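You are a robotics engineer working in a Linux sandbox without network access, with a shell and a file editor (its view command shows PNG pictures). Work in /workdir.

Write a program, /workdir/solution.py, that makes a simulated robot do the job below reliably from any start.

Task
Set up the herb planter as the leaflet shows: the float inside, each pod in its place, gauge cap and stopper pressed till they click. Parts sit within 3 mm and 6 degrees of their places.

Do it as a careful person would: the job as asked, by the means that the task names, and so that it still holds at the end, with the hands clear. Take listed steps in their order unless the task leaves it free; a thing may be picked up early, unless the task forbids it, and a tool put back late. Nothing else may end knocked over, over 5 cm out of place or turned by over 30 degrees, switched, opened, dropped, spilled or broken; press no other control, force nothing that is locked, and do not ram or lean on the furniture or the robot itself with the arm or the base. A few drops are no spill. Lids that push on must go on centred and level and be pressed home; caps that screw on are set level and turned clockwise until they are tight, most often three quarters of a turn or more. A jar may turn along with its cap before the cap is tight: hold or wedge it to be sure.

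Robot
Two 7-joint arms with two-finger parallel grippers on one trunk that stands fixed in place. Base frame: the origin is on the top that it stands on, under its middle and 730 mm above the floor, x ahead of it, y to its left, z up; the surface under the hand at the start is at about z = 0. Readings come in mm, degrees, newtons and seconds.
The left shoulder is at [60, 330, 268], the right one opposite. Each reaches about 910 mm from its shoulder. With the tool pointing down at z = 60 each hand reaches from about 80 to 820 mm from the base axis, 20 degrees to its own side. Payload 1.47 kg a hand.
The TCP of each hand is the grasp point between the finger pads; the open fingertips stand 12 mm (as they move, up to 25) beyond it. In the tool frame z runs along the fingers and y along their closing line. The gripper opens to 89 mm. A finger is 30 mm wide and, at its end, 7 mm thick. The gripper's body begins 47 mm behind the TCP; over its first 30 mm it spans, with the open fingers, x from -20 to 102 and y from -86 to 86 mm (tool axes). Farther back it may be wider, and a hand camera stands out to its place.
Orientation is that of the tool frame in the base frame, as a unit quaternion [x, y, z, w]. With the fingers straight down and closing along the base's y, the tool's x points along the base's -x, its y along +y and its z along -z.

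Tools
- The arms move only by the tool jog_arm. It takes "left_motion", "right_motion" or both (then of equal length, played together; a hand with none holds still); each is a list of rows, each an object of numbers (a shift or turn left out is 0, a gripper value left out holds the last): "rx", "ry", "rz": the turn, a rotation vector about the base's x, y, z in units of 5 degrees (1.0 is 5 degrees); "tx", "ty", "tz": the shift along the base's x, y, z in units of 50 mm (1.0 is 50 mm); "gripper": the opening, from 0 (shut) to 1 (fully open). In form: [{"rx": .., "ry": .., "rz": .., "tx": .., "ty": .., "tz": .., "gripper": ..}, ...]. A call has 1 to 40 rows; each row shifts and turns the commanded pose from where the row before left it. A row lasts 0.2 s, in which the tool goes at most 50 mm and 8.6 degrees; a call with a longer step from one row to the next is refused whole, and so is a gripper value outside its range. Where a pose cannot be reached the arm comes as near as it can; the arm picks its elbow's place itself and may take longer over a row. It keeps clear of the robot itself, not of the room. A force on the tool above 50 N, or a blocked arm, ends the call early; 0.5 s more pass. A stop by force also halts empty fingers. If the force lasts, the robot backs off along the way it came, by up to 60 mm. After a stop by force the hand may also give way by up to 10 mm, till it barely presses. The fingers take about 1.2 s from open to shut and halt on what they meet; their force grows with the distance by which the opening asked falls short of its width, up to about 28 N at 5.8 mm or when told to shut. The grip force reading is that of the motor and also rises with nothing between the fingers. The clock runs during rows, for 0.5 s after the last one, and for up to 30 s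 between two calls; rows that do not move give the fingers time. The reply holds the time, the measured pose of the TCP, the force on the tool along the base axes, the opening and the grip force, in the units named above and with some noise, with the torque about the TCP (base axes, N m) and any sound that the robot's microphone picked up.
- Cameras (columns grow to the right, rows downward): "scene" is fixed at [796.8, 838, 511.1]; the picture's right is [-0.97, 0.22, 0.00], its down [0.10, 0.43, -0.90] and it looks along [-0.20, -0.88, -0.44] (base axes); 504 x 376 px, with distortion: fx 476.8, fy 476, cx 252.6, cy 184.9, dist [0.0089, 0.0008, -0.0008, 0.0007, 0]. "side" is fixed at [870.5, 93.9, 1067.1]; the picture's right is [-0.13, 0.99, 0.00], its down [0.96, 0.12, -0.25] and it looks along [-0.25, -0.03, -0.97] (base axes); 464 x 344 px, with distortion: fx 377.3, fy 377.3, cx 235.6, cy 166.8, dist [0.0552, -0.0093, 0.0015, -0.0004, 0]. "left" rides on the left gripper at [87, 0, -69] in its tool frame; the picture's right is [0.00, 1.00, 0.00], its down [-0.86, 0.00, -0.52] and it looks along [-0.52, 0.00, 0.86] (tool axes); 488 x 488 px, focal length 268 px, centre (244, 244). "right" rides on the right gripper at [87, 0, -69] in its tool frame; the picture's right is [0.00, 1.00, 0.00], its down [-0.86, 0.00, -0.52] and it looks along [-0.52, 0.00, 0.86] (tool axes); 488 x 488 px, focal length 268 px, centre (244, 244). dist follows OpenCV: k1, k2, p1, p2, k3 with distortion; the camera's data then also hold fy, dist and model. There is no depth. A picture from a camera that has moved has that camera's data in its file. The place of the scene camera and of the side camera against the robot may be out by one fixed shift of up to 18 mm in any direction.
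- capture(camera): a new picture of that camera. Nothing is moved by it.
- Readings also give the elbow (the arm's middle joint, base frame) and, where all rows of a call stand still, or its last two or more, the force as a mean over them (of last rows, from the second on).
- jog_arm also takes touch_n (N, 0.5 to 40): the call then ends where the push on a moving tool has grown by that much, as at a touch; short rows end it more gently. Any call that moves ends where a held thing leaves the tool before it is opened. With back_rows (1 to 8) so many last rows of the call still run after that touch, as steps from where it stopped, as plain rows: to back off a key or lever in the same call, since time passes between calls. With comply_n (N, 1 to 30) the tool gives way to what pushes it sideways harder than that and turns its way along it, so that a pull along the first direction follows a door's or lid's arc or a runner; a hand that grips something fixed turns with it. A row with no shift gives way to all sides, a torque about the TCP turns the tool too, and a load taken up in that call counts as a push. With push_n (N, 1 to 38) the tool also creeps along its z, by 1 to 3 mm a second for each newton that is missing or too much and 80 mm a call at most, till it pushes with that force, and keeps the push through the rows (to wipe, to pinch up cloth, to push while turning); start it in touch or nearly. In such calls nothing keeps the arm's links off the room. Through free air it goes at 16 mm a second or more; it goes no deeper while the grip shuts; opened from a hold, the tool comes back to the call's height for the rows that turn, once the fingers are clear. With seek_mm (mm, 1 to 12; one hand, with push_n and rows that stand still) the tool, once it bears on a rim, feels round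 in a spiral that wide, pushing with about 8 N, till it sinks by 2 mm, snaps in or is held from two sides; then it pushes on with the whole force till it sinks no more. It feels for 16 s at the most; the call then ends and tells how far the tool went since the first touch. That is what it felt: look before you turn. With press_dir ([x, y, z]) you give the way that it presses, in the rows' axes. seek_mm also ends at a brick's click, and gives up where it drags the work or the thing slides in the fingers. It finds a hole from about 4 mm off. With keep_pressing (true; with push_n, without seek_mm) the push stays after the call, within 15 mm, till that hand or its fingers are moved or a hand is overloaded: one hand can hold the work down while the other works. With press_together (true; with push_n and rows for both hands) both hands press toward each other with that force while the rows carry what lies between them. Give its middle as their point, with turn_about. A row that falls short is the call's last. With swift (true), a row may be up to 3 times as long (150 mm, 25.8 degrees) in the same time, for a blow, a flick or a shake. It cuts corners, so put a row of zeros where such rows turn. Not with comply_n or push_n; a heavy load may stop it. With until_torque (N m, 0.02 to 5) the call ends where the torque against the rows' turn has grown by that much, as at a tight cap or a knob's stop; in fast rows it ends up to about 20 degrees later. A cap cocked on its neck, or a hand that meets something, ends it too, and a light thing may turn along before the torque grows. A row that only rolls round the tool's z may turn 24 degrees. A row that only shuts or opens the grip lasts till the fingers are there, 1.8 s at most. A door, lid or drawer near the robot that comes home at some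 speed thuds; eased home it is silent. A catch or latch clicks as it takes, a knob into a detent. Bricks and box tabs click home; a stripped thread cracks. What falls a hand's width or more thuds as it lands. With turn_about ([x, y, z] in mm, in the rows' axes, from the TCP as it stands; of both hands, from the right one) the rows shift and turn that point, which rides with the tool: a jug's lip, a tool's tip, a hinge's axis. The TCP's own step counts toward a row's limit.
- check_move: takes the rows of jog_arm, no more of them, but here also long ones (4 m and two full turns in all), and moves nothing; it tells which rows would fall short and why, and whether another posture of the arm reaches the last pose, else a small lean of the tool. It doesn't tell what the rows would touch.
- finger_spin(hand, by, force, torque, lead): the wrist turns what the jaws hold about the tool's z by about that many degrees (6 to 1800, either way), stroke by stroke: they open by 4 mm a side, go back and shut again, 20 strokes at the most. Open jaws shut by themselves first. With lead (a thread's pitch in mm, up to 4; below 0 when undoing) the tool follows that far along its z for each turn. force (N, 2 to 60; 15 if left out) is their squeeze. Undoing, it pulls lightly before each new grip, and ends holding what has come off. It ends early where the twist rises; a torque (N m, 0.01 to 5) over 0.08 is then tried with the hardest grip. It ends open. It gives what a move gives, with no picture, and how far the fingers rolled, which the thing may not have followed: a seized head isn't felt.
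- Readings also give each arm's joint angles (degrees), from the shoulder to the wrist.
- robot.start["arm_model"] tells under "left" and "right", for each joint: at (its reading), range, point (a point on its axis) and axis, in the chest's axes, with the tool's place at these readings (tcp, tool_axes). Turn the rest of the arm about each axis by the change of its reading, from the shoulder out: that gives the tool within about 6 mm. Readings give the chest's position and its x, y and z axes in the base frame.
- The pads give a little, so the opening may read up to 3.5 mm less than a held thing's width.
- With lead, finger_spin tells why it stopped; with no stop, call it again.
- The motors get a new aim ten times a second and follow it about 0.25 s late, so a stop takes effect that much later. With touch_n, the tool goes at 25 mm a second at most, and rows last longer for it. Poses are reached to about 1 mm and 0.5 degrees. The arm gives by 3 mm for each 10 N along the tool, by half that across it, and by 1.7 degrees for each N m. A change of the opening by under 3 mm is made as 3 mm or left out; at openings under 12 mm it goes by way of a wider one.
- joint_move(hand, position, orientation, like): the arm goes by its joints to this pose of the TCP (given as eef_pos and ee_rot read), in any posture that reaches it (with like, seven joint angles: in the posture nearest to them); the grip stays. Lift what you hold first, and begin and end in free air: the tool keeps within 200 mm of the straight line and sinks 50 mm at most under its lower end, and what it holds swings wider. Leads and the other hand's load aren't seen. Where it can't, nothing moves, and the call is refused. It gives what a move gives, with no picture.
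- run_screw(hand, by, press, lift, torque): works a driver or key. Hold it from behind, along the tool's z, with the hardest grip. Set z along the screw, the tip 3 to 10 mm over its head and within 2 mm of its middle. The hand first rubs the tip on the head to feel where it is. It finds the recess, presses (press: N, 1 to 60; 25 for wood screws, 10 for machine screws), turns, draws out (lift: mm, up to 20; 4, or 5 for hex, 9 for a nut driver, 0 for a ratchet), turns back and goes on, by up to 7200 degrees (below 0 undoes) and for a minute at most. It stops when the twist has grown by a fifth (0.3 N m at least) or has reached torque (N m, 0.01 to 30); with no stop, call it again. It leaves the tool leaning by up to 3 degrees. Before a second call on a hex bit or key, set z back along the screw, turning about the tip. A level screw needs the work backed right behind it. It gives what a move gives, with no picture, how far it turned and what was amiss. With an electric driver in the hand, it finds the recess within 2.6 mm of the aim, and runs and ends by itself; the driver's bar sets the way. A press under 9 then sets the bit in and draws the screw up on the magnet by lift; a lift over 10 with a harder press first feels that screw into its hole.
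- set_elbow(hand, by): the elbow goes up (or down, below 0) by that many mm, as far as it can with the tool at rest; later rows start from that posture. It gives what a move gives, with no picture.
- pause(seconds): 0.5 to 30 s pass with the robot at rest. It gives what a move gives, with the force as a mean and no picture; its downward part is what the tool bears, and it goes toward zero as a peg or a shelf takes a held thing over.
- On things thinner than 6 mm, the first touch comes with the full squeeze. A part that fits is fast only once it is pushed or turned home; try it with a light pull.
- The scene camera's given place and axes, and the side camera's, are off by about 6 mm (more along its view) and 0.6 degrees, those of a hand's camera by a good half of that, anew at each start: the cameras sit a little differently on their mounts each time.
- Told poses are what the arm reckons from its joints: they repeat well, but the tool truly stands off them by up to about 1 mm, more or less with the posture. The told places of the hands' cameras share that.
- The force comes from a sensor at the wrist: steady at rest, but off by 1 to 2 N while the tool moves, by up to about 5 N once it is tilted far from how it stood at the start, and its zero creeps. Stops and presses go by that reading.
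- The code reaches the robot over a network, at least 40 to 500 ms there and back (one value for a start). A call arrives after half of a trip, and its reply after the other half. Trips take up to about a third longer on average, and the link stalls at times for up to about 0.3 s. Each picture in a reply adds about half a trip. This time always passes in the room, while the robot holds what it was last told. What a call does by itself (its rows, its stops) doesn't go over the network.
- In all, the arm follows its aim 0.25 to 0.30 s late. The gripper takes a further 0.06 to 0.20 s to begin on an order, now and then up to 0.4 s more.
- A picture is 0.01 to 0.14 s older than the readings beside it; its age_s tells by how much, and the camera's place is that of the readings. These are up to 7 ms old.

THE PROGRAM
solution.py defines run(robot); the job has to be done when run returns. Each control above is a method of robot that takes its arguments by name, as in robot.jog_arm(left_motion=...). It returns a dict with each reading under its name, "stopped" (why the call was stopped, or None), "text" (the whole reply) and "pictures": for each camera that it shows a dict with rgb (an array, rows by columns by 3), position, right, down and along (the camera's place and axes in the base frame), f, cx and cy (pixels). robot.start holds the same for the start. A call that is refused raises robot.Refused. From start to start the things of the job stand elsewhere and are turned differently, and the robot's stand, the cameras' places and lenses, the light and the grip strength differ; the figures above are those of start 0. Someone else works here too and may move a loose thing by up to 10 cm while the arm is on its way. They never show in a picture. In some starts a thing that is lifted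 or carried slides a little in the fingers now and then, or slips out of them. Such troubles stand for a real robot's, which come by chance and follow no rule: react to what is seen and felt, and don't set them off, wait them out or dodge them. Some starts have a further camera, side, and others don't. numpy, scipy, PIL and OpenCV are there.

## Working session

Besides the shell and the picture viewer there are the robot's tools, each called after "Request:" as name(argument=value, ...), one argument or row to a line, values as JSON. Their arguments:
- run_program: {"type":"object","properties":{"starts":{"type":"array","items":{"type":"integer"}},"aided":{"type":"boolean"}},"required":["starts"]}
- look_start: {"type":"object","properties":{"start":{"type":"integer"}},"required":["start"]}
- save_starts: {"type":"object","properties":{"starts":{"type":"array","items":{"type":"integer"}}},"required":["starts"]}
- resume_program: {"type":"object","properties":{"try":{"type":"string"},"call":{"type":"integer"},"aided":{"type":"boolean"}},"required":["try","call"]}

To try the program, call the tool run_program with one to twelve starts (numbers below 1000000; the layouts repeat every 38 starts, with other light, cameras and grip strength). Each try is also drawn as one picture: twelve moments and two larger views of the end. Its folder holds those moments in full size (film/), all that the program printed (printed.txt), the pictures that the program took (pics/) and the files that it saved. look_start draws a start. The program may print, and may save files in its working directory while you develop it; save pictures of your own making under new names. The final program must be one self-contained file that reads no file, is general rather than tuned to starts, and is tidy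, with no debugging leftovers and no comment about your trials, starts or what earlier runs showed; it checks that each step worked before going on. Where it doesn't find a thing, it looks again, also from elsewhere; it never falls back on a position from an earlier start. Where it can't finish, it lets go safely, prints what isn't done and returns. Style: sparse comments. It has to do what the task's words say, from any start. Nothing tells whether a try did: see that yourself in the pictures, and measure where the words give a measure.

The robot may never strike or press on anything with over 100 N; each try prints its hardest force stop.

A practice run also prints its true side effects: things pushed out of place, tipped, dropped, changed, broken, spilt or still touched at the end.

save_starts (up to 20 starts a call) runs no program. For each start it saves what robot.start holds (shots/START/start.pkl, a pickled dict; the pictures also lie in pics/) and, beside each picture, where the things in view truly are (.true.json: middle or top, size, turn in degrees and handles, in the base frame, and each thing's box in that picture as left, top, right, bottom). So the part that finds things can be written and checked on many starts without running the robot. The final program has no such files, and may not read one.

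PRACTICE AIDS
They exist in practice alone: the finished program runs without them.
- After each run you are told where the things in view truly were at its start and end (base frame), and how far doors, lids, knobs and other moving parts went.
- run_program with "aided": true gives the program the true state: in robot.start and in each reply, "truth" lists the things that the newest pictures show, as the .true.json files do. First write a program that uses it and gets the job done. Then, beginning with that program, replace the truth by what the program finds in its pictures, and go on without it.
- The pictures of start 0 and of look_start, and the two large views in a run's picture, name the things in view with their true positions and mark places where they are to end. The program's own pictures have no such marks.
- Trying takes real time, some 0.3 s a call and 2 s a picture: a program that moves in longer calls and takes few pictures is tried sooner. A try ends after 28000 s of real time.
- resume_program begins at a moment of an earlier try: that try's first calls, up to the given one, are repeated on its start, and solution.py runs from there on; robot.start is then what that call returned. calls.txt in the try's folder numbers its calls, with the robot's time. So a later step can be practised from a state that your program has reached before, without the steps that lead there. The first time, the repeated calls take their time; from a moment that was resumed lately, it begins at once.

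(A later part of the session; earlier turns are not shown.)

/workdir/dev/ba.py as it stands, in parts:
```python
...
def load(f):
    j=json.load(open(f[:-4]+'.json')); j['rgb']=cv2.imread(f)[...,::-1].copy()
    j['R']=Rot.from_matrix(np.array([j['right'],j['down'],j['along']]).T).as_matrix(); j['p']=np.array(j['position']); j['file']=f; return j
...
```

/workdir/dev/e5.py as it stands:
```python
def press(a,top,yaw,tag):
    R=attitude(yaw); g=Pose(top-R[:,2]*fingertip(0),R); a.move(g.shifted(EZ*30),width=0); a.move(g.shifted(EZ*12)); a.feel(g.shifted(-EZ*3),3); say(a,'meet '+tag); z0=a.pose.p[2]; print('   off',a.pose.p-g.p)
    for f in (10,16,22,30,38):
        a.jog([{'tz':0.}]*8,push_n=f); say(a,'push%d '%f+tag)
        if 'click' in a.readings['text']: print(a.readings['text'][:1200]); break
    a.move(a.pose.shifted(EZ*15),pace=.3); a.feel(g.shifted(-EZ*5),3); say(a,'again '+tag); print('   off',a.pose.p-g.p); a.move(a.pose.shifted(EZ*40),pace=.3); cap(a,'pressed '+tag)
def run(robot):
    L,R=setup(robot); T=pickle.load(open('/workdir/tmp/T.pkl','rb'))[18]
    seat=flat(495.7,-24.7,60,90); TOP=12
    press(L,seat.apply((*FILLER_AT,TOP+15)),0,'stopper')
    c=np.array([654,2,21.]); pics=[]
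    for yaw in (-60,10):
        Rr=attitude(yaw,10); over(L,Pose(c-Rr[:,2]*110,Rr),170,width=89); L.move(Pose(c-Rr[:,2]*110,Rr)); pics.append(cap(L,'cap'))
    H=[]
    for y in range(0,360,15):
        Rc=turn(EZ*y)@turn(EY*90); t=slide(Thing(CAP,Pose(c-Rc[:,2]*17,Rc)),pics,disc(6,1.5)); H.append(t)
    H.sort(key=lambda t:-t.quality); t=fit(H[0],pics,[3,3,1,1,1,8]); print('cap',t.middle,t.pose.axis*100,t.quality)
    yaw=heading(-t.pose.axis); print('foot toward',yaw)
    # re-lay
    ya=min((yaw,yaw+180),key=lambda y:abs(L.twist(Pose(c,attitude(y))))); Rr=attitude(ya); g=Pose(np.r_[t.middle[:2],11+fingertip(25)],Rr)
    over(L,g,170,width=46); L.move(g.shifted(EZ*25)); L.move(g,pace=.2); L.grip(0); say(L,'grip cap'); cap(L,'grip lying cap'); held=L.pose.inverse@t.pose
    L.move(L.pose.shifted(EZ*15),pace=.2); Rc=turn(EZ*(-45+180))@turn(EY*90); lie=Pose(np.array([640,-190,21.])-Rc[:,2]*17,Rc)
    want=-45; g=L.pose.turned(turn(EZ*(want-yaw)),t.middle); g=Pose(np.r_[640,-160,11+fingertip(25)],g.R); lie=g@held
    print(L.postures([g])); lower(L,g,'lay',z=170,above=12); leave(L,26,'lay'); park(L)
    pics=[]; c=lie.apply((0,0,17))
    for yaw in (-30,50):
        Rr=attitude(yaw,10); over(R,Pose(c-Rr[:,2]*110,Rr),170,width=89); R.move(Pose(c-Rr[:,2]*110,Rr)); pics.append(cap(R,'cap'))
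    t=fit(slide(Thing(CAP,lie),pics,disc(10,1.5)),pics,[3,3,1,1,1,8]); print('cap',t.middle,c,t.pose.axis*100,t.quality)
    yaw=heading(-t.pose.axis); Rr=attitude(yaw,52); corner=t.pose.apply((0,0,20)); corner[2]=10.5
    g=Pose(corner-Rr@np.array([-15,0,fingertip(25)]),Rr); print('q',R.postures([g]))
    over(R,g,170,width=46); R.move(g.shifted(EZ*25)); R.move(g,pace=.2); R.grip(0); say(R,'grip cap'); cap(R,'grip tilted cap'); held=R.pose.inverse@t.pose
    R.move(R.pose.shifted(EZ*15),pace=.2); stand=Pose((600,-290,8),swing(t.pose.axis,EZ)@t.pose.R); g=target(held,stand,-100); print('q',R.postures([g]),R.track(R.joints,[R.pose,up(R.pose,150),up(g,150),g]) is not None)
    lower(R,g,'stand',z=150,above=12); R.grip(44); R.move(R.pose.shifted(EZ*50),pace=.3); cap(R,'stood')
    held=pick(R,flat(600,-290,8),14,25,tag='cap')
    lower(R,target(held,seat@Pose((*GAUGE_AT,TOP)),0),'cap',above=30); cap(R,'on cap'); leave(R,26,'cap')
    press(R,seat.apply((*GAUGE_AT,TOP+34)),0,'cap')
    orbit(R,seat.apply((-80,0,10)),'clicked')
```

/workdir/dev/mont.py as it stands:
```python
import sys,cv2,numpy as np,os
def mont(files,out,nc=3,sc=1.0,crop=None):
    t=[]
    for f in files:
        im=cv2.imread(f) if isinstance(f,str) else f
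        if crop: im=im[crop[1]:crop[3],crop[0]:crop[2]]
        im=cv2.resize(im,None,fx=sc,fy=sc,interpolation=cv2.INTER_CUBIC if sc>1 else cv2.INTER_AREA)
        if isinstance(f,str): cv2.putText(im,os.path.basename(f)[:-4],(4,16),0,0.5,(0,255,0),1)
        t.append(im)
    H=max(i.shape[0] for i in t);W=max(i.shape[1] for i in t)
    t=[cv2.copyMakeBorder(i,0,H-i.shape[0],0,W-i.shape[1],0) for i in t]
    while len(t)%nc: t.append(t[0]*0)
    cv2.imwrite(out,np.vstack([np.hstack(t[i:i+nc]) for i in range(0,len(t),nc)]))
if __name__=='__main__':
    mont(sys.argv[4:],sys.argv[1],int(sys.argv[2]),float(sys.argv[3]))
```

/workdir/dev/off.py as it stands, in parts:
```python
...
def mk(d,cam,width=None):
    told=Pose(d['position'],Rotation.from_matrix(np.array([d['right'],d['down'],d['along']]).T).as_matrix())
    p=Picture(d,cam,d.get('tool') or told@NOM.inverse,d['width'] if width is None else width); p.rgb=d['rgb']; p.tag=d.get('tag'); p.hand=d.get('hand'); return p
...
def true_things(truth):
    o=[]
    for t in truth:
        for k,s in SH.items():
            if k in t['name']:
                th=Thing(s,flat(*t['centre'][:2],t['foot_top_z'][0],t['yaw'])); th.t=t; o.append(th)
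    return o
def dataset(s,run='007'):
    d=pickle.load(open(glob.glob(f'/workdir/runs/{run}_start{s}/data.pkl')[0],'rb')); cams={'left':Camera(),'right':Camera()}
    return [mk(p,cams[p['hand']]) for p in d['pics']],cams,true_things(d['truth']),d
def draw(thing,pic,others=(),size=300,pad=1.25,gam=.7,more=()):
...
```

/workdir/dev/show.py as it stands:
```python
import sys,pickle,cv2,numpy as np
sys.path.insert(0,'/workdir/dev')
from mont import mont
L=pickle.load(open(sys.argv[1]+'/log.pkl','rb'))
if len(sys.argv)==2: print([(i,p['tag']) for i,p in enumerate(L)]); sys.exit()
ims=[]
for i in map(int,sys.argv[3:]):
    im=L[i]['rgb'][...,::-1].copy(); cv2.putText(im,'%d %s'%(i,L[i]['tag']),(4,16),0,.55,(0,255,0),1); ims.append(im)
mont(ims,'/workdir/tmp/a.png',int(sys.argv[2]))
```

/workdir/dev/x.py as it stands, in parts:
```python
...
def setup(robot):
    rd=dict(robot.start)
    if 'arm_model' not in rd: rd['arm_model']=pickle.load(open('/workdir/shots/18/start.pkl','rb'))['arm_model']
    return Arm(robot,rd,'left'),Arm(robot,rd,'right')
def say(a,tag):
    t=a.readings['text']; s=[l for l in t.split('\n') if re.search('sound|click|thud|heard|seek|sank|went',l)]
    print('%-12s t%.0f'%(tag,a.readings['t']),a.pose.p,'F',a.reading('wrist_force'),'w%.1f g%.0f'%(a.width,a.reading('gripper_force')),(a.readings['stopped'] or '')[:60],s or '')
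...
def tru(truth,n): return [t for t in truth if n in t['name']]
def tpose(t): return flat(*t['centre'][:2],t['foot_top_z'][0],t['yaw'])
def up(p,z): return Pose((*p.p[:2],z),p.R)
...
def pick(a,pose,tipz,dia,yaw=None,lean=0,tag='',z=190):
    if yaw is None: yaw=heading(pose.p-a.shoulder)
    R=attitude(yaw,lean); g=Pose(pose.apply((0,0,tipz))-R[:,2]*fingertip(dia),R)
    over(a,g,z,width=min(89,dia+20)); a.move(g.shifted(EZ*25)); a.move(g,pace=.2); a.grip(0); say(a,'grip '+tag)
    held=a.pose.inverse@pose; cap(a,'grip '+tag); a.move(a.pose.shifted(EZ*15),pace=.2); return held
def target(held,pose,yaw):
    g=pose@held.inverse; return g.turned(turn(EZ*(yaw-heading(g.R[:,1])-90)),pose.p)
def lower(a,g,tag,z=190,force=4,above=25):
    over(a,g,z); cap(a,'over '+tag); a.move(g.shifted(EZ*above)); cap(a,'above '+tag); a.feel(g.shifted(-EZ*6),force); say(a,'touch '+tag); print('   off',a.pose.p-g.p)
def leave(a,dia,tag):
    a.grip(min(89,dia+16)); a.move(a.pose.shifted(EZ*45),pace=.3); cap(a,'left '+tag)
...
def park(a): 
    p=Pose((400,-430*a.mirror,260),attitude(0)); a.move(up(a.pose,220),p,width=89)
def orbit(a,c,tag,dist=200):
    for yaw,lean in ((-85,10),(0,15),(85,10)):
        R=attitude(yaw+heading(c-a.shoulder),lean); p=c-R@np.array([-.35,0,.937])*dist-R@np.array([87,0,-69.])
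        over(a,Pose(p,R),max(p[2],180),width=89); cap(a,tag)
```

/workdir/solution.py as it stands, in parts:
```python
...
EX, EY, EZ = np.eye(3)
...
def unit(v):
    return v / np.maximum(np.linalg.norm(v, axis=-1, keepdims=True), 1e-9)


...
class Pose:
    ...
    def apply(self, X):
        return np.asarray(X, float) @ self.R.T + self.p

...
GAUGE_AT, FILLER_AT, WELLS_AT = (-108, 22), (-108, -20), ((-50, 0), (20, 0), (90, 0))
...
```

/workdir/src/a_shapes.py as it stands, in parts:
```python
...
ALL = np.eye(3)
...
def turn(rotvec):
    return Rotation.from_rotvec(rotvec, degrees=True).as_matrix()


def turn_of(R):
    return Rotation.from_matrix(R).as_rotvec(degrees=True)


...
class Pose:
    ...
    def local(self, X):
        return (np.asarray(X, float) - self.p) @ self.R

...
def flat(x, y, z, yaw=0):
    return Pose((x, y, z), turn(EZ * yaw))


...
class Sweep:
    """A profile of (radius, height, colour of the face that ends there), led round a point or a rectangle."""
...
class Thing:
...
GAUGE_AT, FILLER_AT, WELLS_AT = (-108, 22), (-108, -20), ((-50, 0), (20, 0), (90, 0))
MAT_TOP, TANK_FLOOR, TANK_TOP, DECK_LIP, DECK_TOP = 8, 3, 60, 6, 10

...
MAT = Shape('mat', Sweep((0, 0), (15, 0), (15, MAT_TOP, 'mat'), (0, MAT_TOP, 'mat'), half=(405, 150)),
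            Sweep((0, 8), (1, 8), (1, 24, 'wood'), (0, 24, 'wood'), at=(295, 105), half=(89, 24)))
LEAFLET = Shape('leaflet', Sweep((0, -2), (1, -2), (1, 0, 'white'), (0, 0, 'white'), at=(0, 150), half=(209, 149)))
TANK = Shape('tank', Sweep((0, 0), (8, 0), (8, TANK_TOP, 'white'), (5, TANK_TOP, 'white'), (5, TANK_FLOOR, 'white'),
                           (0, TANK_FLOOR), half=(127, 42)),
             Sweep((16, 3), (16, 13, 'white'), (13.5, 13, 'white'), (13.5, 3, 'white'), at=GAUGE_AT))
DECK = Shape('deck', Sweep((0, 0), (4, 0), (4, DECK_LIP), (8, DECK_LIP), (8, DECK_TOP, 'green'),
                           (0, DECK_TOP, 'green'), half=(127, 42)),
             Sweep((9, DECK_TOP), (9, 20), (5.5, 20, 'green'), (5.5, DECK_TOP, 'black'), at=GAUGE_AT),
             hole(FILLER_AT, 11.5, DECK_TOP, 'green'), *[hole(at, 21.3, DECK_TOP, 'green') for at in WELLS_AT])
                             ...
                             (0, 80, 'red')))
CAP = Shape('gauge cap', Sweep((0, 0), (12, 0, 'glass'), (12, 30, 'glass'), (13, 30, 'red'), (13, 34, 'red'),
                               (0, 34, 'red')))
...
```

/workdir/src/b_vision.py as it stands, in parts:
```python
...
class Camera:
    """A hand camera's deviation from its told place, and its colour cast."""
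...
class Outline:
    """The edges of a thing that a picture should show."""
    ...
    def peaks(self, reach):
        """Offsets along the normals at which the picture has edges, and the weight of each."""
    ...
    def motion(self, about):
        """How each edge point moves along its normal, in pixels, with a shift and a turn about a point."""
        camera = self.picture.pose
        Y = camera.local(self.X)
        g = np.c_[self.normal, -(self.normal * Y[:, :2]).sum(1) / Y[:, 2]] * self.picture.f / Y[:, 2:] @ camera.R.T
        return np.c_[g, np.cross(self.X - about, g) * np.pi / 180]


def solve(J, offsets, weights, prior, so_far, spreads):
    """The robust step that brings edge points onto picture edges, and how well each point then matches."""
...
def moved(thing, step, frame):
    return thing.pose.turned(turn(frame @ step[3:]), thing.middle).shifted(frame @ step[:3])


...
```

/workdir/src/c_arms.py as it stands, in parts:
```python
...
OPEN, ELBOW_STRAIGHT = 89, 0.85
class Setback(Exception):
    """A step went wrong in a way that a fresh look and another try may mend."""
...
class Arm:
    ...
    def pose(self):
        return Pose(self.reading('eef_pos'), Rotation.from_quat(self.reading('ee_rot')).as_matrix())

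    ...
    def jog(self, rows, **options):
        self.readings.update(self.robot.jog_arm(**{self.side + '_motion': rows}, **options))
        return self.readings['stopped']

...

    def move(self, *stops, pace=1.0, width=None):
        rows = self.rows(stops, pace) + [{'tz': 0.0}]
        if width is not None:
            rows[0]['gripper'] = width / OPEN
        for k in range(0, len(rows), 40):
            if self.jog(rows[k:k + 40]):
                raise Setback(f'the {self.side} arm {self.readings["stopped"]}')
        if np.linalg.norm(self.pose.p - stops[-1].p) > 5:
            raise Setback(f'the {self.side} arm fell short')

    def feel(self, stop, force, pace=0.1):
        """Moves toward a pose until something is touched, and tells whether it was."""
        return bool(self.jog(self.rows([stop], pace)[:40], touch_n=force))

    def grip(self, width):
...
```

```bash
cd /workdir; python - <<'EOF'
s=open('src/c_arms.py').read()
old=s[s.index("    def move(self"):s.index("    def feel(self")]
new='''    def move(self, *stops, pace=1.0, width=None):
        for _ in range(3):
            rows = self.rows(stops, pace) + [{'tz': 0.0}]
            if width is not None:
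                rows[0]['gripper'] = width / OPEN
            for k in range(0, len(rows), 40):
                if self.jog(rows[k:k + 40]):
                    raise Setback(f'the {self.side} arm {self.readings["stopped"]}')
            stops = stops[-1:]
            if np.linalg.norm(self.pose.p - stops[0].p) < 2:
                return
        raise Setback(f'the {self.side} arm fell short')

'''
open('src/c_arms.py','w').write(s.replace(old,new))
s=open('dev/e5.py').read()
s=s.replace("a.jog([{'tz':0.}]*8,push_n=f);","a.jog([{'tz':0.}]*8,push_n=f,press_dir=unit(-EZ-0.4*unit((g.p-a.shoulder)*[1,1,0])).tolist());").replace("if 'click' in a.readings['text']: print(a.readings['text'][:1200]); break","if 'heard' in a.readings['text']: print([k for k in a.readings if 'left' not in k and 'right' not in k],a.readings.get('heard')); break")
open('dev/e5.py','w').write(s)
s=open('dev/x.py').read().replace("'sound|click|thud|heard|seek|sank|went'","'heard|seek|sank|went'")
open('dev/x.py','w').write(s)
EOF
cat src/[a-c]_*.py dev/x.py dev/e5.py > solution.py
```

```text
(no output)
```

Request:
resume_program(
  try="008_start18",
  call=94,
  aided=true,
)

```text
start 18: the program crashed; ended at 198 s after 29 calls; force stops 0; side effects: planter gauge is still touched; picture: runs/010_start18/film.png
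truly, at the start (base frame, mm): level float middle [681.0, 97.0, 48.0], turned -65.0 degrees; green planter deck middle [645.0, -290.0, 18.0], turned 90.0 degrees; black net pot middle [528.0, -395.0, 36.0], turned -122.0 degrees; purple basil pod middle [441.0, 192.0, 47.0], turned 134.0 degrees; clear dome middle [552.0, 199.0, 34.0], turned 72.0 degrees; black net pot middle [488.0, -288.0, 36.0], turned -107.0 degrees; yellow mint pod middle [429.0, 269.0, 47.0], turned -66.0 degrees; clear dome middle [625.0, 265.0, 34.0], turned 90.0 degrees; black net pot middle [617.0, 67.0, 36.0], turned -78.0 degrees; orange thyme pod middle [581.0, -50.0, 47.0], turned -174.0 degrees; clear dome middle [585.0, 407.0, 31.0], turned 153.0 degrees; gauge cap middle [655.0, 4.0, 21.0], turned 171.0 degrees; blue filler stopper middle [690.0, 218.0, 19.0], turned -143.0 degrees; herb planter leaflet middle [234.0, -95.0, 133.0], turned 92.0 degrees; white planter tank middle [495.0, -25.0, 38.0], turned 90.0 degrees; brown potting mat middle [585.0, -25.0, 12.0], turned 90.0 degrees
truly, at the end (base frame, mm): level float middle [474.0, -132.0, 53.0], turned -78.0 degrees; green planter deck middle [495.0, -25.0, 70.0], turned 90.0 degrees; black net pot middle [528.0, -395.0, 36.0], turned -122.0 degrees; purple basil pod middle [441.0, 192.0, 47.0], turned 134.0 degrees; clear dome middle [552.0, 199.0, 34.0], turned 72.0 degrees; black net pot middle [488.0, -288.0, 36.0], turned -107.0 degrees; yellow mint pod middle [429.0, 269.0, 47.0], turned -66.0 degrees; clear dome middle [625.0, 265.0, 34.0], turned 90.0 degrees; black net pot middle [617.0, 67.0, 36.0], turned -78.0 degrees; orange thyme pod middle [581.0, -50.0, 47.0], turned -174.0 degrees; clear dome middle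 [585.0, 407.0, 31.0], turned 153.0 degrees; gauge cap middle [646.0, -69.0, 156.0], turned -145.0 degrees; blue filler stopper middle [515.0, -133.0, 77.0], turned -112.0 degrees; brown potting mat middle [585.0, -25.0, 12.0], turned 90.0 degrees; white planter tank middle [495.0, -25.0, 38.0], turned 90.0 degrees; herb planter leaflet middle [234.0, -95.0, 133.0], turned 92.0 degrees
meet stopper t158 [ 515.5 -132.4  111.9] F [-0.6  0.3  0.7] w0.0 g22 stopped in row 5 (left hand): the force on the tool changed  
   off [-0.2  0.3  1.2]
push10 stopper t161 [ 515.4 -132.2  111.6] F [-0.9  0.4 11.5] w0.0 g22  
push16 stopper t163 [ 515.3 -131.9  111.5] F [-0.6  0.1 17.1] w0.0 g22  
push22 stopper t165 [ 514.9 -131.8  110.8] F [-0.8  1.4 24.4] w0.0 g22  
push30 stopper t167 [ 514.8 -131.5  110.4] F [ 2.4 -1.5 30.8] w0.0 g22  ['heard: snap']
['stopped', 'text', 't', 'chest position', 'chest axes', 'taken', 'truth', 'pictures', 'arm_model', 'heard'] snap
again stopper t173 [ 515.  -132.2  110.5] F [-0.2 -0.8  1. ] w0.0 g21 stopped in row 6 (left hand): the force on the tool changed  
   off [-0.7  0.5 -0.2]
cap [652.8   2.7  21.3] [-76.3  64.6  -0.6] 0.38886153030441245
foot toward -40.27732316024679
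grip cap     t192 [652.8   2.2  34.4] F [-0.4  0.5  0.4] w25.5 g28  
(array([[ 0.7,  1.4, -0. ,  0.3, -0. ,  1.4, -0.1]]), array([False]))
Traceback (most recent call last):
  File "solution.py", line 704, in run
    print(L.postures([g])); lower(L,g,'lay',z=170,above=12); leave(L,26,'lay'); park(L)
                            ~~~~~^^^^^^^^^^^^^^^^^^^^^^^^^^
  File "solution.py", line 666, in lower
    over(a,g,z); cap(a,'over '+tag); a.move(g.shifted(EZ*above)); cap(a,'above '+tag); a.feel(g.shifted(-EZ*6),force); say(a,'touch '+tag); print('   off',a.pose.p-g.p)
    ~~~~^^^^^^^
  File "solution.py", line 657, in over
    def over(a,g,z=190,width=None): a.move(up(a.pose,z),up(g,z),width=width)
                                    ~~~~~~^^^^^^^^^^^^^^^^^^^^^^^^^^^^^^^^^^
  File "solution.py", line 620, in move
    raise Setback(f'the {self.side} arm fell short')
<run_path>.Setback: the left arm fell short
```

```bash
cd /workdir; python - <<'EOF'
s=open('dev/e5.py').read()
s=s.replace("    press(L,seat.apply((*FILLER_AT,TOP+15)),0,'stopper')\n","    L.move(up(L.pose,170)); park(L); L=R\n").replace("g=Pose(np.r_[640,-160,11","g=Pose(np.r_[660,-260,11").replace("leave(L,26,'lay'); park(L)","leave(L,26,'lay')").replace("want=-45","want=10").replace("600,-290,8","620,-260,8").replace("target(held,stand,-100)","target(held,stand,90)")
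s+='''
    for k,(t,at) in enumerate(zip(tru(T,'net pot'),WELLS_AT)):
        held=pick(R,tpose(t),47,42,tag='pot',z=200)
        lower(R,target(held,seat@Pose((*at,TOP-42)),90),'pot',z=200,above=50); leave(R,42,'pot')
    orbit(R,seat.apply((20,0,10)),'pots'); park(R); L=L0
    for n,at in zip(('purple','yellow','orange'),WELLS_AT):
        held=pick(L,tpose(tru(T,n)[0]),55,33,tag='pod',z=200)
        lower(L,target(held,seat@Pose((*at,TOP-42+3)),-90),'pod',z=200,above=60); leave(L,33,'pod')
    orbit(L,seat.apply((20,0,10)),'pods')
    for t,at in zip(tru(T,'dome')[:2],WELLS_AT):
        held=pick(L,tpose(t),15,49,tag='dome',z=200)
        lower(L,target(held,seat@Pose((*at,TOP+3)),-90),'dome',z=200,above=42); leave(L,49,'dome')
    orbit(L,seat.apply((20,0,10)),'domes'); park(L)
'''
s=s.replace("L,R=setup(robot);","L,R=setup(robot); L0=L;")
open('dev/e5.py','w').write(s)
EOF
grep -n capture runs/010_start18/calls.txt | sed -n 28,31p; cat src/[a-c]_*.py dev/x.py dev/e5.py > solution.py
```

```text
82:82 133.9 s capture
94:94 154.5 s capture
107:107 174.8 s capture
110:110 179.3 s capture
```

Request:
resume_program(
  try="010_start18",
  call=107,
  aided=true,
)

```text
start 18: the program ran to its end; ended at 521 s after 227 calls; force stops 0; side effects: none; picture: runs/011_start18/film.png
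truly, at the start (base frame, mm): level float middle [681.0, 97.0, 48.0], turned -65.0 degrees; green planter deck middle [645.0, -290.0, 18.0], turned 90.0 degrees; black net pot middle [528.0, -395.0, 36.0], turned -122.0 degrees; purple basil pod middle [441.0, 192.0, 47.0], turned 134.0 degrees; clear dome middle [552.0, 199.0, 34.0], turned 72.0 degrees; black net pot middle [488.0, -288.0, 36.0], turned -107.0 degrees; yellow mint pod middle [429.0, 269.0, 47.0], turned -66.0 degrees; clear dome middle [625.0, 265.0, 34.0], turned 90.0 degrees; black net pot middle [617.0, 67.0, 36.0], turned -78.0 degrees; orange thyme pod middle [581.0, -50.0, 47.0], turned -174.0 degrees; clear dome middle [585.0, 407.0, 31.0], turned 153.0 degrees; gauge cap middle [655.0, 4.0, 21.0], turned 171.0 degrees; blue filler stopper middle [690.0, 218.0, 19.0], turned -143.0 degrees; herb planter leaflet middle [234.0, -95.0, 133.0], turned 92.0 degrees; white planter tank middle [495.0, -25.0, 38.0], turned 90.0 degrees; brown potting mat middle [585.0, -25.0, 12.0], turned 90.0 degrees
truly, at the end (base frame, mm): level float middle [474.0, -132.0, 53.0], turned -78.0 degrees; green planter deck middle [496.0, -24.0, 70.0], turned 90.0 degrees; black net pot middle [496.0, -75.0, 58.0], turned -26.0 degrees; purple basil pod middle [496.0, -74.0, 73.0], turned 58.0 degrees; clear dome middle [496.0, -74.0, 101.0], turned -3.0 degrees; black net pot middle [497.0, -6.0, 58.0], turned -19.0 degrees; yellow mint pod middle [497.0, -5.0, 73.0], turned -147.0 degrees; clear dome middle [497.0, -5.0, 101.0], turned 7.0 degrees; black net pot middle [496.0, 65.0, 58.0], turned -21.0 degrees; orange thyme pod middle [496.0, 66.0, 73.0], turned 127.0 degrees; clear dome middle [585.0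, 407.0, 31.0], turned 153.0 degrees; gauge cap middle [474.0, -132.0, 89.0], turned 72.0 degrees; blue filler stopper middle [516.0, -132.0, 77.0], turned -112.0 degrees; herb planter leaflet middle [234.0, -95.0, 133.0], turned 92.0 degrees
ap    t263 [ 474.3 -132.5  111.9] F [-0.4  0.   0.8] w25.5 g28 stopped in row 8 (right hand): the force on the tool changed 
   off [ 0.4 -0.4  1.5]
meet cap     t271 [ 473.7 -132.6  131. ] F [-0.3 -0.1  0.8] w0.0 g23 stopped in row 5 (right hand): the force on the tool changed 
   off [0.  0.1 1.3]
push10 cap   t273 [ 473.3 -132.7  130.7] F [-1.3 -0.2 11.4] w0.0 g22  
push16 cap   t275 [ 473.  -132.9  129.6] F [-1.8 -0.3 16.7] w0.0 g22  ['heard: snap']
['stopped', 'text', 't', 'chest position', 'chest axes', 'taken', 'truth', 'pictures', 'arm_model', 'heard'] snap
again cap    t280 [ 474.1 -133.2  129.9] F [-0.2  0.1  0.8] w0.0 g23 stopped in row 6 (right hand): the force on the tool changed 
   off [ 0.4 -0.5  0.2]
grip pot     t303 [ 528.2 -394.3   78.3] F [-0.3 -0.2  0.1] w42.9 g28  
touch pot    t314 [495.9 -74.4 100.2] F [-0.1 -0.3  0. ] w42.9 g28 stopped in row 14 (right hand): the force on the tool change 
   off [ 0.9  0.2 -0.1]
grip pot     t328 [ 487.7 -287.6   78.5] F [-0.3  0.   0.2] w42.3 g27  
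touch pot    t338 [495.5  -5.1 100.4] F [0.1 0.2 0.4] w42.0 g27 stopped in row 14 (right hand): the force on the tool change 
   off [ 0.2 -0.1 -0.1]
grip pot     t351 [617.1  67.2  77.6] F [-0.4  0.   0. ] w42.9 g28  
touch pot    t360 [495.9  65.5  99.9] F [0.1 0.1 0.5] w42.3 g26 stopped in row 13 (right hand): the force on the tool change 
   off [0.3 0.  0.3]
grip pod     t390 [441.2 192.1  86.3] F [-0.4  0.   1.1] w32.1 g28  
touch pod    t401 [496.4 -75.3 111.9] F [-0.4  0.4  1.1] w32.1 g28 stopped in row 16 (left hand): the force on the tool changed 
   off [ 0.5 -0.4  0.6]
grip pod     t413 [429.5 268.9  86.3] F [-0.6 -0.1  1.2] w31.5 g28  
touch pod    t424 [496.3  -5.8 112.2] F [-1.   0.1  1.7] w31.5 g28 stopped in row 16 (left hand): the force on the tool changed 
   off [ 0.6 -0.6  0.9]
grip pod     t436 [580.5 -50.6  86.7] F [-0.9 -0.1  0.9] w32.4 g28  
touch pod    t446 [494.7  65.4 112.9] F [-0.5  0.1  2.1] w32.1 g28 stopped in row 16 (left hand): the force on the tool changed 
   off [-0.2  0.1  1.2]
grip dome    t470 [551.7 198.5  45.3] F [-1.1 -0.2  1.3] w48.9 g25  
touch dome   t480 [495.6 -74.3 111.8] F [-1.3  0.4  1.3] w50.7 g28 stopped in row 12 (left hand): the force on the tool changed 
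   off [ 0.5  0.2 -0.5]
grip dome    t493 [624.7 265.7  44.9] F [-0.5 -0.3  1.5] w48.9 g26  
touch dome   t503 [496.1  -4.8 111.8] F [-0.9  0.3  1.9] w48.9 g26 stopped in row 11 (left hand): the force on the tool changed 
   off [-0.3 -0.5 -0.1]
```

```bash
cd /workdir; head -14 runs/011_start18/printed.txt | cut -c1-170; python dev/show.py runs/011_start18
```

```text
cap [652.7   2.3  21.9] [-78.5  61.9   0.9] 0.3824478853449931
foot toward -38.27097034640502
grip cap     t199 [652.7   1.6  34.6] F [-0.1  0.2  0. ] w25.5 g28  
(array([[ 0.1,  0.7, -0. ,  1.6, -0. ,  0.8, -0.1]]), array([ True]))
touch lay    t207 [ 660.4 -260.4   34.9] F [-0.5  0.   0.1] w25.2 g28 stopped in row 6 (right hand): the force on the tool changed 
   off [ 0.4 -0.4 -0.1]
cap [ 659.9 -261.    23.9] [ 659.4 -259.6   22.2] [-98.3 -18.5   0.7] 0.36426012232974714
q (array([[-0.2,  0.7,  0.3,  2.3,  0. , -0.8, -0.3]]), array([ True]))
grip cap     t229 [ 647.9 -263.4   37.3] F [-0.1  0.2  0.5] w25.2 g27  
q (array([[ 0.5,  0.8, -0.2,  1.6, -0.5,  1.1, -0.9]]), array([ True])) True
touch stand  t241 [ 620.5 -247.2   37.1] F [-0.5 -0.1  0.8] w25.2 g28 stopped in row 6 (right hand): the force on the tool changed 
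   off [ 0.3 -0.5 -0.2]
grip cap     t255 [ 620.1 -259.4   46.4] F [-0.3  0.   0.2] w25.5 g28  
touch cap    t263 [ 474.3 -132.5  111.9] F [-0.4  0.   0.8] w25.5 g28 stopped in row 8 (right hand): the force on the tool changed 
[(0, 'cap'), (1, 'cap'), (2, 'grip lying cap'), (3, 'over lay'), (4, 'above lay'), (5, 'left lay'), (6, 'cap'), (7, 'cap'), (8, 'grip tilted cap'), (9, 'over stand'), (10, 'above stand'), (11, 'stood'), (12, 'grip cap'), (13, 'over cap'), (14, 'above cap'), (15, 'on cap'), (16, 'left cap'), (17, 'pressed cap'), (18, 'clicked'), (19, 'clicked'), (20, 'clicked'), (21, 'grip pot'), (22, 'over pot'), (23, 'above pot'), (24, 'left pot'), (25, 'grip pot'), (26, 'over pot'), (27, 'above pot'), (28, 'left pot'), (29, 'grip pot'), (30, 'over pot'), (31, 'above pot'), (32, 'left pot'), (33, 'pots'), (34, 'pots'), (35, 'pots'), (36, 'grip pod'), (37, 'over pod'), (38, 'above pod'), (39, 'left pod'), (40, 'grip pod'), (41, 'over pod'), (42, 'above pod'), (43, 'left pod'), (44, 'grip pod'), (45, 'over pod'), (46, 'above pod'), (47, 'left pod'), (48, 'pods'), (49, 'pods'), (50, 'pods'), (51, 'grip dome'), (52, 'over dome'), (53, 'above dome'), (54, 'left dome'), (55, 'grip dome'), (56, 'over dome'), (57, 'above dome'), (58, 'left dome'), (59, 'domes'), (60, 'domes'), (61, 'domes')]
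```

```bash
cd /workdir; python dev/show.py runs/011_start18 4 8 10 14 17 27 41 57 61
```

```text
(no output)
```

View /workdir/tmp/a.png

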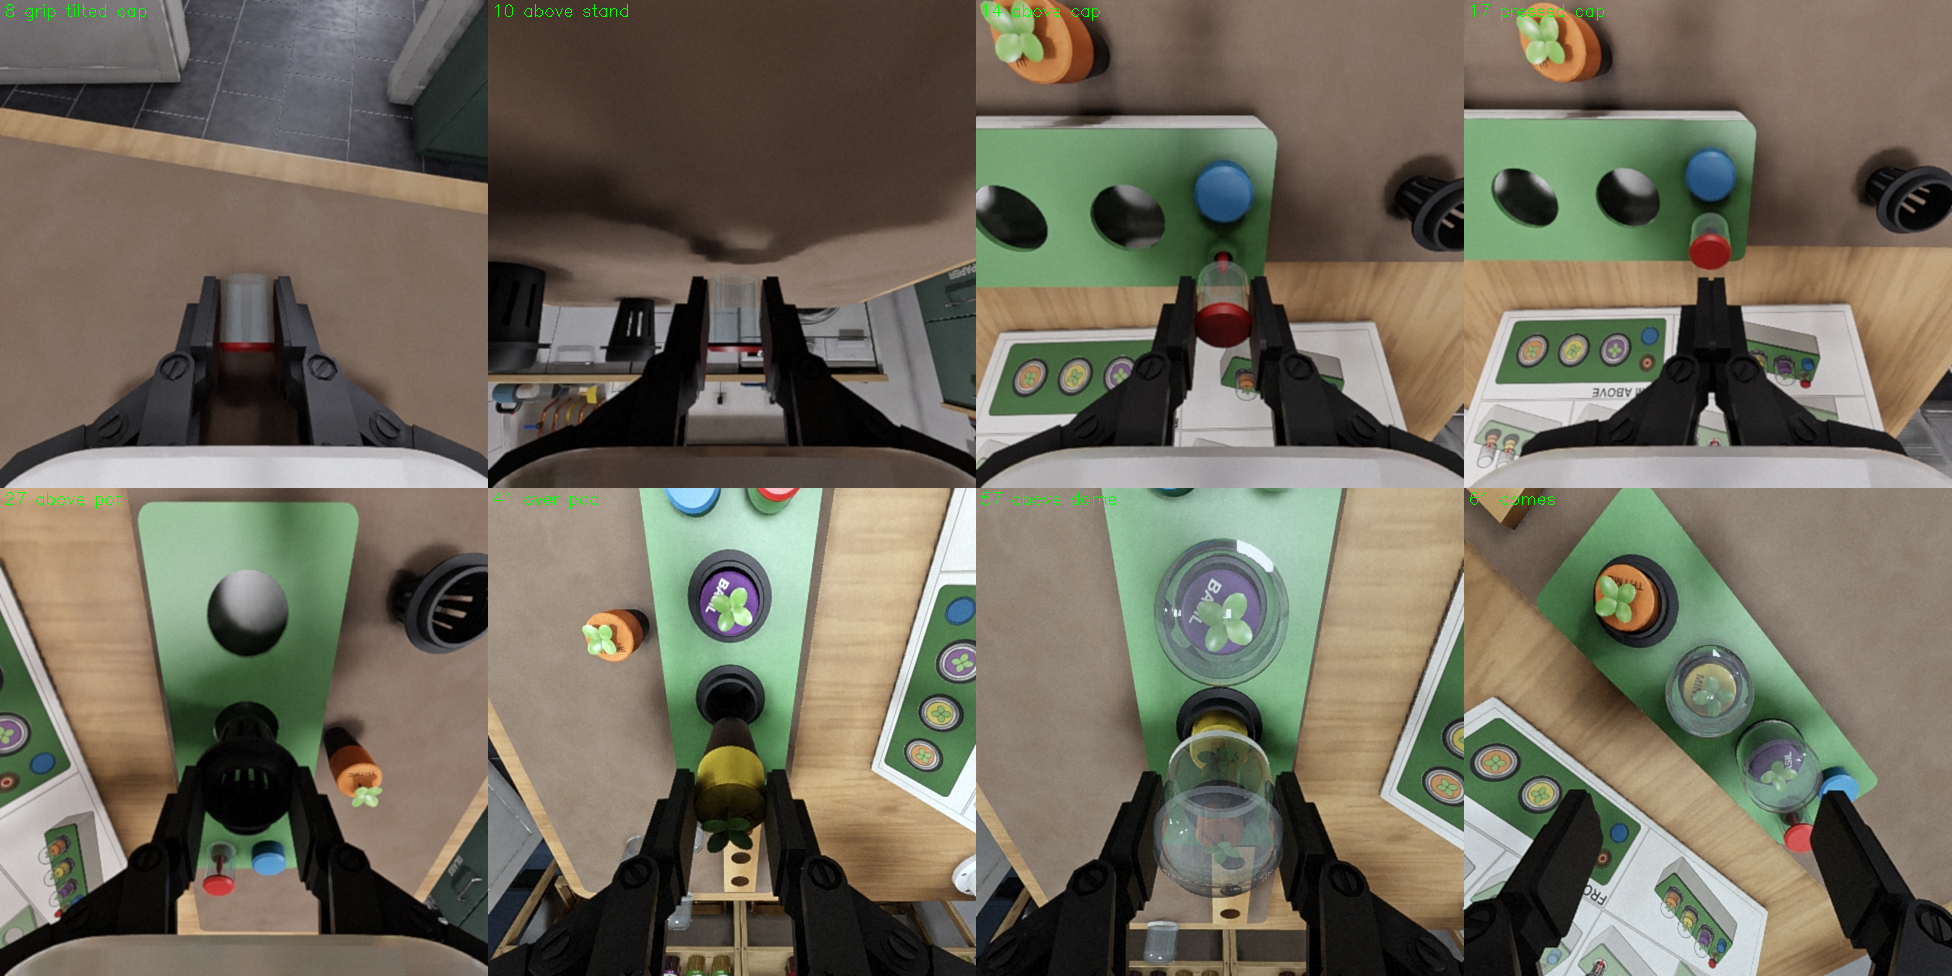

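```bash
cd /workdir; python - <<'EOF'
s=open('src/a_shapes.py').read()
s=s.replace("MAT_TOP, TANK_FLOOR, TANK_TOP, DECK_LIP, DECK_TOP = 8, 3, 60, 6, 10","MAT_TOP, TANK_FLOOR, TANK_TOP, DECK_LIP, DECK_TOP = 8, 5, 60, 8, 12")
s=s.replace("(5, TANK_FLOOR, 'white'),","(5, TANK_FLOOR),").replace("Sweep((16, 3), (16, 13, 'white'), (13.5, 13, 'white'), (13.5, 3, 'white'), at=GAUGE_AT)","Sweep((16, 5), (16, 13, 'white'), (13.5, 13, 'white'), (13.5, 5, 'white'), at=GAUGE_AT)")
s=s.replace("(12, 30, 'glass'), (13, 30, 'red')","(12, 31.5, 'glass'), (13, 31.5, 'red')")
open('src/a_shapes.py','w').write(s)
EOF
cat >> dev/off.py <<'EOF'
def logset(run,cams=None):
    L=pickle.load(open(f'/workdir/runs/{run}/log.pkl','rb')); cams=cams or {'left':Camera(),'right':Camera()}; P=[]
    for d in L:
        d=dict(d); d['tool']=Pose(*d['tool']); p=mk(d,cams[d['hand']]); p.truth=d.get('truth'); P.append(p)
    return P,cams
EOF
cat > dev/tune.py <<'EOF'
exec(open('/workdir/dev/off.py').read())
def tune(groups,free_cams=True,reach=2,rounds=(4,2,2),sig=1.0):
    # groups: (thing, pictures, others, prior6)
    keys={}; 
    def col(k,s):
        if k not in keys: keys[k]=(len(keys),s)
        return keys[k][0]
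    for it,reach in enumerate(rounds):
        blocks=[];O=[];W=[]
        for gi,(th,pics,others,prior) in enumerate(groups):
            for p in pics:
                o=Outline(th,p,[x for x in others if x is not th])
                if len(o.X)<8: continue
                B={}; M=o.motion(th.middle)
                for j in range(6): B[col(('T',gi,j),prior[j])]=M[:,j]
                C=-o.motion(p.pose.p)@np.kron(np.eye(2),p.pose.R)
                for j in range(6): B[col(('C',id(p.camera),j),([4]*3+[.5]*3)[j] if free_cams else 1e-3)]=C[:,j]
                Y=th.pose.local(o.X); g=M[:,:3]@th.pose.R; best=np.full(len(Y),9.)
                ds=[]
                for si,sw in enumerate(th.shape.sweeps):
                    e=Y[:,:2]-sw.at; d=np.maximum(abs(e)-sw.half,0); r=np.linalg.norm(d,axis=1); out=unit(d*np.sign(e))
                    on=np.zeros(len(Y),bool)
                    for k in range(len(sw.corners)-1):
                        a,b=sw.corners[k:k+2]; t=np.clip((np.c_[r,Y[:,2]]-a)@(b-a)/((b-a)@(b-a)),0,1)
                        m=(np.linalg.norm(a+t[:,None]*(b-a)-np.c_[r,Y[:,2]],axis=1)<.02)&~on; on|=m
                        for kk,w in ((k,1-t),(k+1,t)):
                            if (m*w).sum()>.5:
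                                nm='pod' if 'pod' in th.shape.name else th.shape.name
                                for ax,v in (('r',(g[:,:2]*out).sum(1)),('z',g[:,2])):
                                    c=col(('S',nm,si,tuple(sw.corners[kk].tolist()),ax),sig); B[c]=B.get(c,0)+v*m*w
                    if sw.at.any() and on.any():
                        for j in (0,1): c=col(('S',th.shape.name,si,'at',j),sig); B[c]=g[:,j]*on
                blocks.append((len(Y),B)); a,b=o.peaks(reach+1); O.append(a); W.append(b)
        n=len(keys); J=np.zeros((sum(b[0] for b in blocks),n),'f4'); i=0
        for m,B in blocks:
            for c,v in B.items(): J[i:i+m,c]=v
            i+=m
        prior=np.array([v[1] for v in keys.values()],float)
        if it==0: tot={}
        so=np.array([tot.get(k,0) for k in keys])
        step,match=solve(J,np.vstack(O),np.vstack(W),prior,so,np.geomspace(reach*.5,reach*.33,8))
        g=lambda k:step[keys[k][0]] if k in keys else 0
        for k in keys:
            if k[0]!='S': tot[k]=tot.get(k,0)+g(k)
        for gi,(th,*_) in enumerate(groups): th.pose=moved(th,np.array([g(('T',gi,j)) for j in range(6)]),ALL)
        for cam in {p.camera for G in groups for p in G[1]}:
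            s=np.array([g(('C',id(cam),j)) for j in range(6)]); cam.mount=cam.mount@Pose(s[:3],turn(s[3:]))
    cov=np.linalg.inv((J.T*(match/(match+.25)))@J+np.diag(prior**-2.)); sd=np.sqrt(np.diag(cov))
    R={}
    for k,(c,_) in keys.items():
        if k[0]=='S': R.setdefault(k[1:4],[]).append('%s %+.2f(%.2f)'%(k[4],step[c],sd[c]))
    for k in sorted(R,key=str): print(k,*R[k])
    print('match',match.mean())
EOF
cat > tmp/t2.py <<'EOF'
exec(open('dev/tune.py').read())
G=[]; FL=[.4,.4,.01,.001,.001,.5]; C={}
for s in (5,8,11,16):
    P,cams,T,d=dataset(s); C[s]=cams
    for t in T:
        if t.shape in (TANK,DECK): G.append((t,P,[x for x in T if x.shape is not MAT],FL))
P,cams=logset('008_start18'); C[18]=cams; T=true_things(pickle.load(open('tmp/T.pkl','rb'))[18])
for t in T:
    if t.shape in (TANK,DECK): G.append((t,P[:9],[x for x in T if x.shape is not MAT],FL))
G.append((Thing(DECK,flat(496,-24.5,60,90)),P[19:23],[],FL))
tune(G,rounds=(7,4,2,2))
for s in C:
    for h,c in C[s].items(): print(s,h,c.mount.p,turn_of(c.mount.R))
pickle.dump({s:{h:(c.mount.p,c.mount.R) for h,c in C[s].items()} for s in C},open('tmp/mounts.pkl','wb'))
mont([draw(G[-2][0],P[0],size=900,pad=.8,gam=1.3),draw(G[-1][0],P[19],size=900,pad=1.2,gam=.8)],'tmp/a.png',2)
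EOF
python tmp/t2.py
```

```text
('deck', 0, (0.0, 12.0)) r +0.00(1.00) z -1.37(0.46)
('deck', 0, (8.0, 12.0)) r +0.24(0.02) z -1.77(0.12)
('deck', 0, (8.0, 8.0)) r +0.22(0.05) z +2.04(0.18)
('deck', 1, 'at') 0 +0.03(0.10) 1 +0.04(0.10)
('deck', 1, (5.5, 20.0)) r -0.12(0.07) z -1.35(0.18)
('deck', 1, (9.0, 20.0)) r -0.56(0.16) z +1.02(0.41)
('deck', 2, 'at') 0 +0.03(0.08) 1 +0.06(0.07)
('deck', 2, (11.5, 12.0)) r +0.01(0.05) z -0.16(0.46)
('deck', 3, 'at') 0 -1.88(0.06) 1 +0.02(0.05)
('deck', 3, (21.3, 12.0)) r +0.04(0.03) z -0.39(0.45)
('deck', 4, 'at') 0 -1.88(0.06) 1 +0.05(0.05)
('deck', 4, (21.3, 12.0)) r +0.05(0.04) z -0.43(0.45)
('deck', 5, 'at') 0 -1.93(0.06) 1 +0.10(0.05)
('deck', 5, (21.3, 12.0)) r +0.06(0.03) z -0.39(0.45)
('tank', 0, (5.0, 60.0)) r -0.94(0.02) z +2.05(0.12)
('tank', 0, (8.0, 0.0)) r -0.07(0.04) z +1.38(0.16)
('tank', 0, (8.0, 60.0)) r +0.03(0.02) z -2.24(0.12)
('tank', 1, 'at') 0 +0.11(0.05) 1 -0.13(0.04)
('tank', 1, (13.5, 13.0)) r -0.10(0.04) z -0.97(0.15)
('tank', 1, (16.0, 13.0)) r +0.31(0.03) z +2.57(0.15)
('tank', 1, (16.0, 5.0)) r -0.21(0.18) z +0.00(1.00)
match 0.49983210921803445
5 left [2.96 0.12 5.34] [-0.06 -0.32  0.1 ]
5 right [-0.6   1.04  1.73] [ 0.17  0.09 -0.18]
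8 left [0.8  1.94 4.44] [ 0.23  0.25 -0.2 ]
8 right [ 0.15 -2.27 -1.1 ] [ 0.01 -0.05 -0.12]
11 left [0.55 1.59 2.25] [ 0.08 -0.14  0.01]
11 right [ 0.51 -1.55  4.5 ] [ 0.05 -0.02  0.01]
16 left [-0.96 -1.43  4.97] [-0.15 -0.03 -0.17]
16 right [ 0.91 -0.89 -1.81] [0.04 0.01 0.19]
18 left [-0.28 -3.55  4.4 ] [-0.18  0.15 -0.4 ]
18 right [-2.2  -1.03 -5.25] [ 0.06  0.28 -0.1 ]
```

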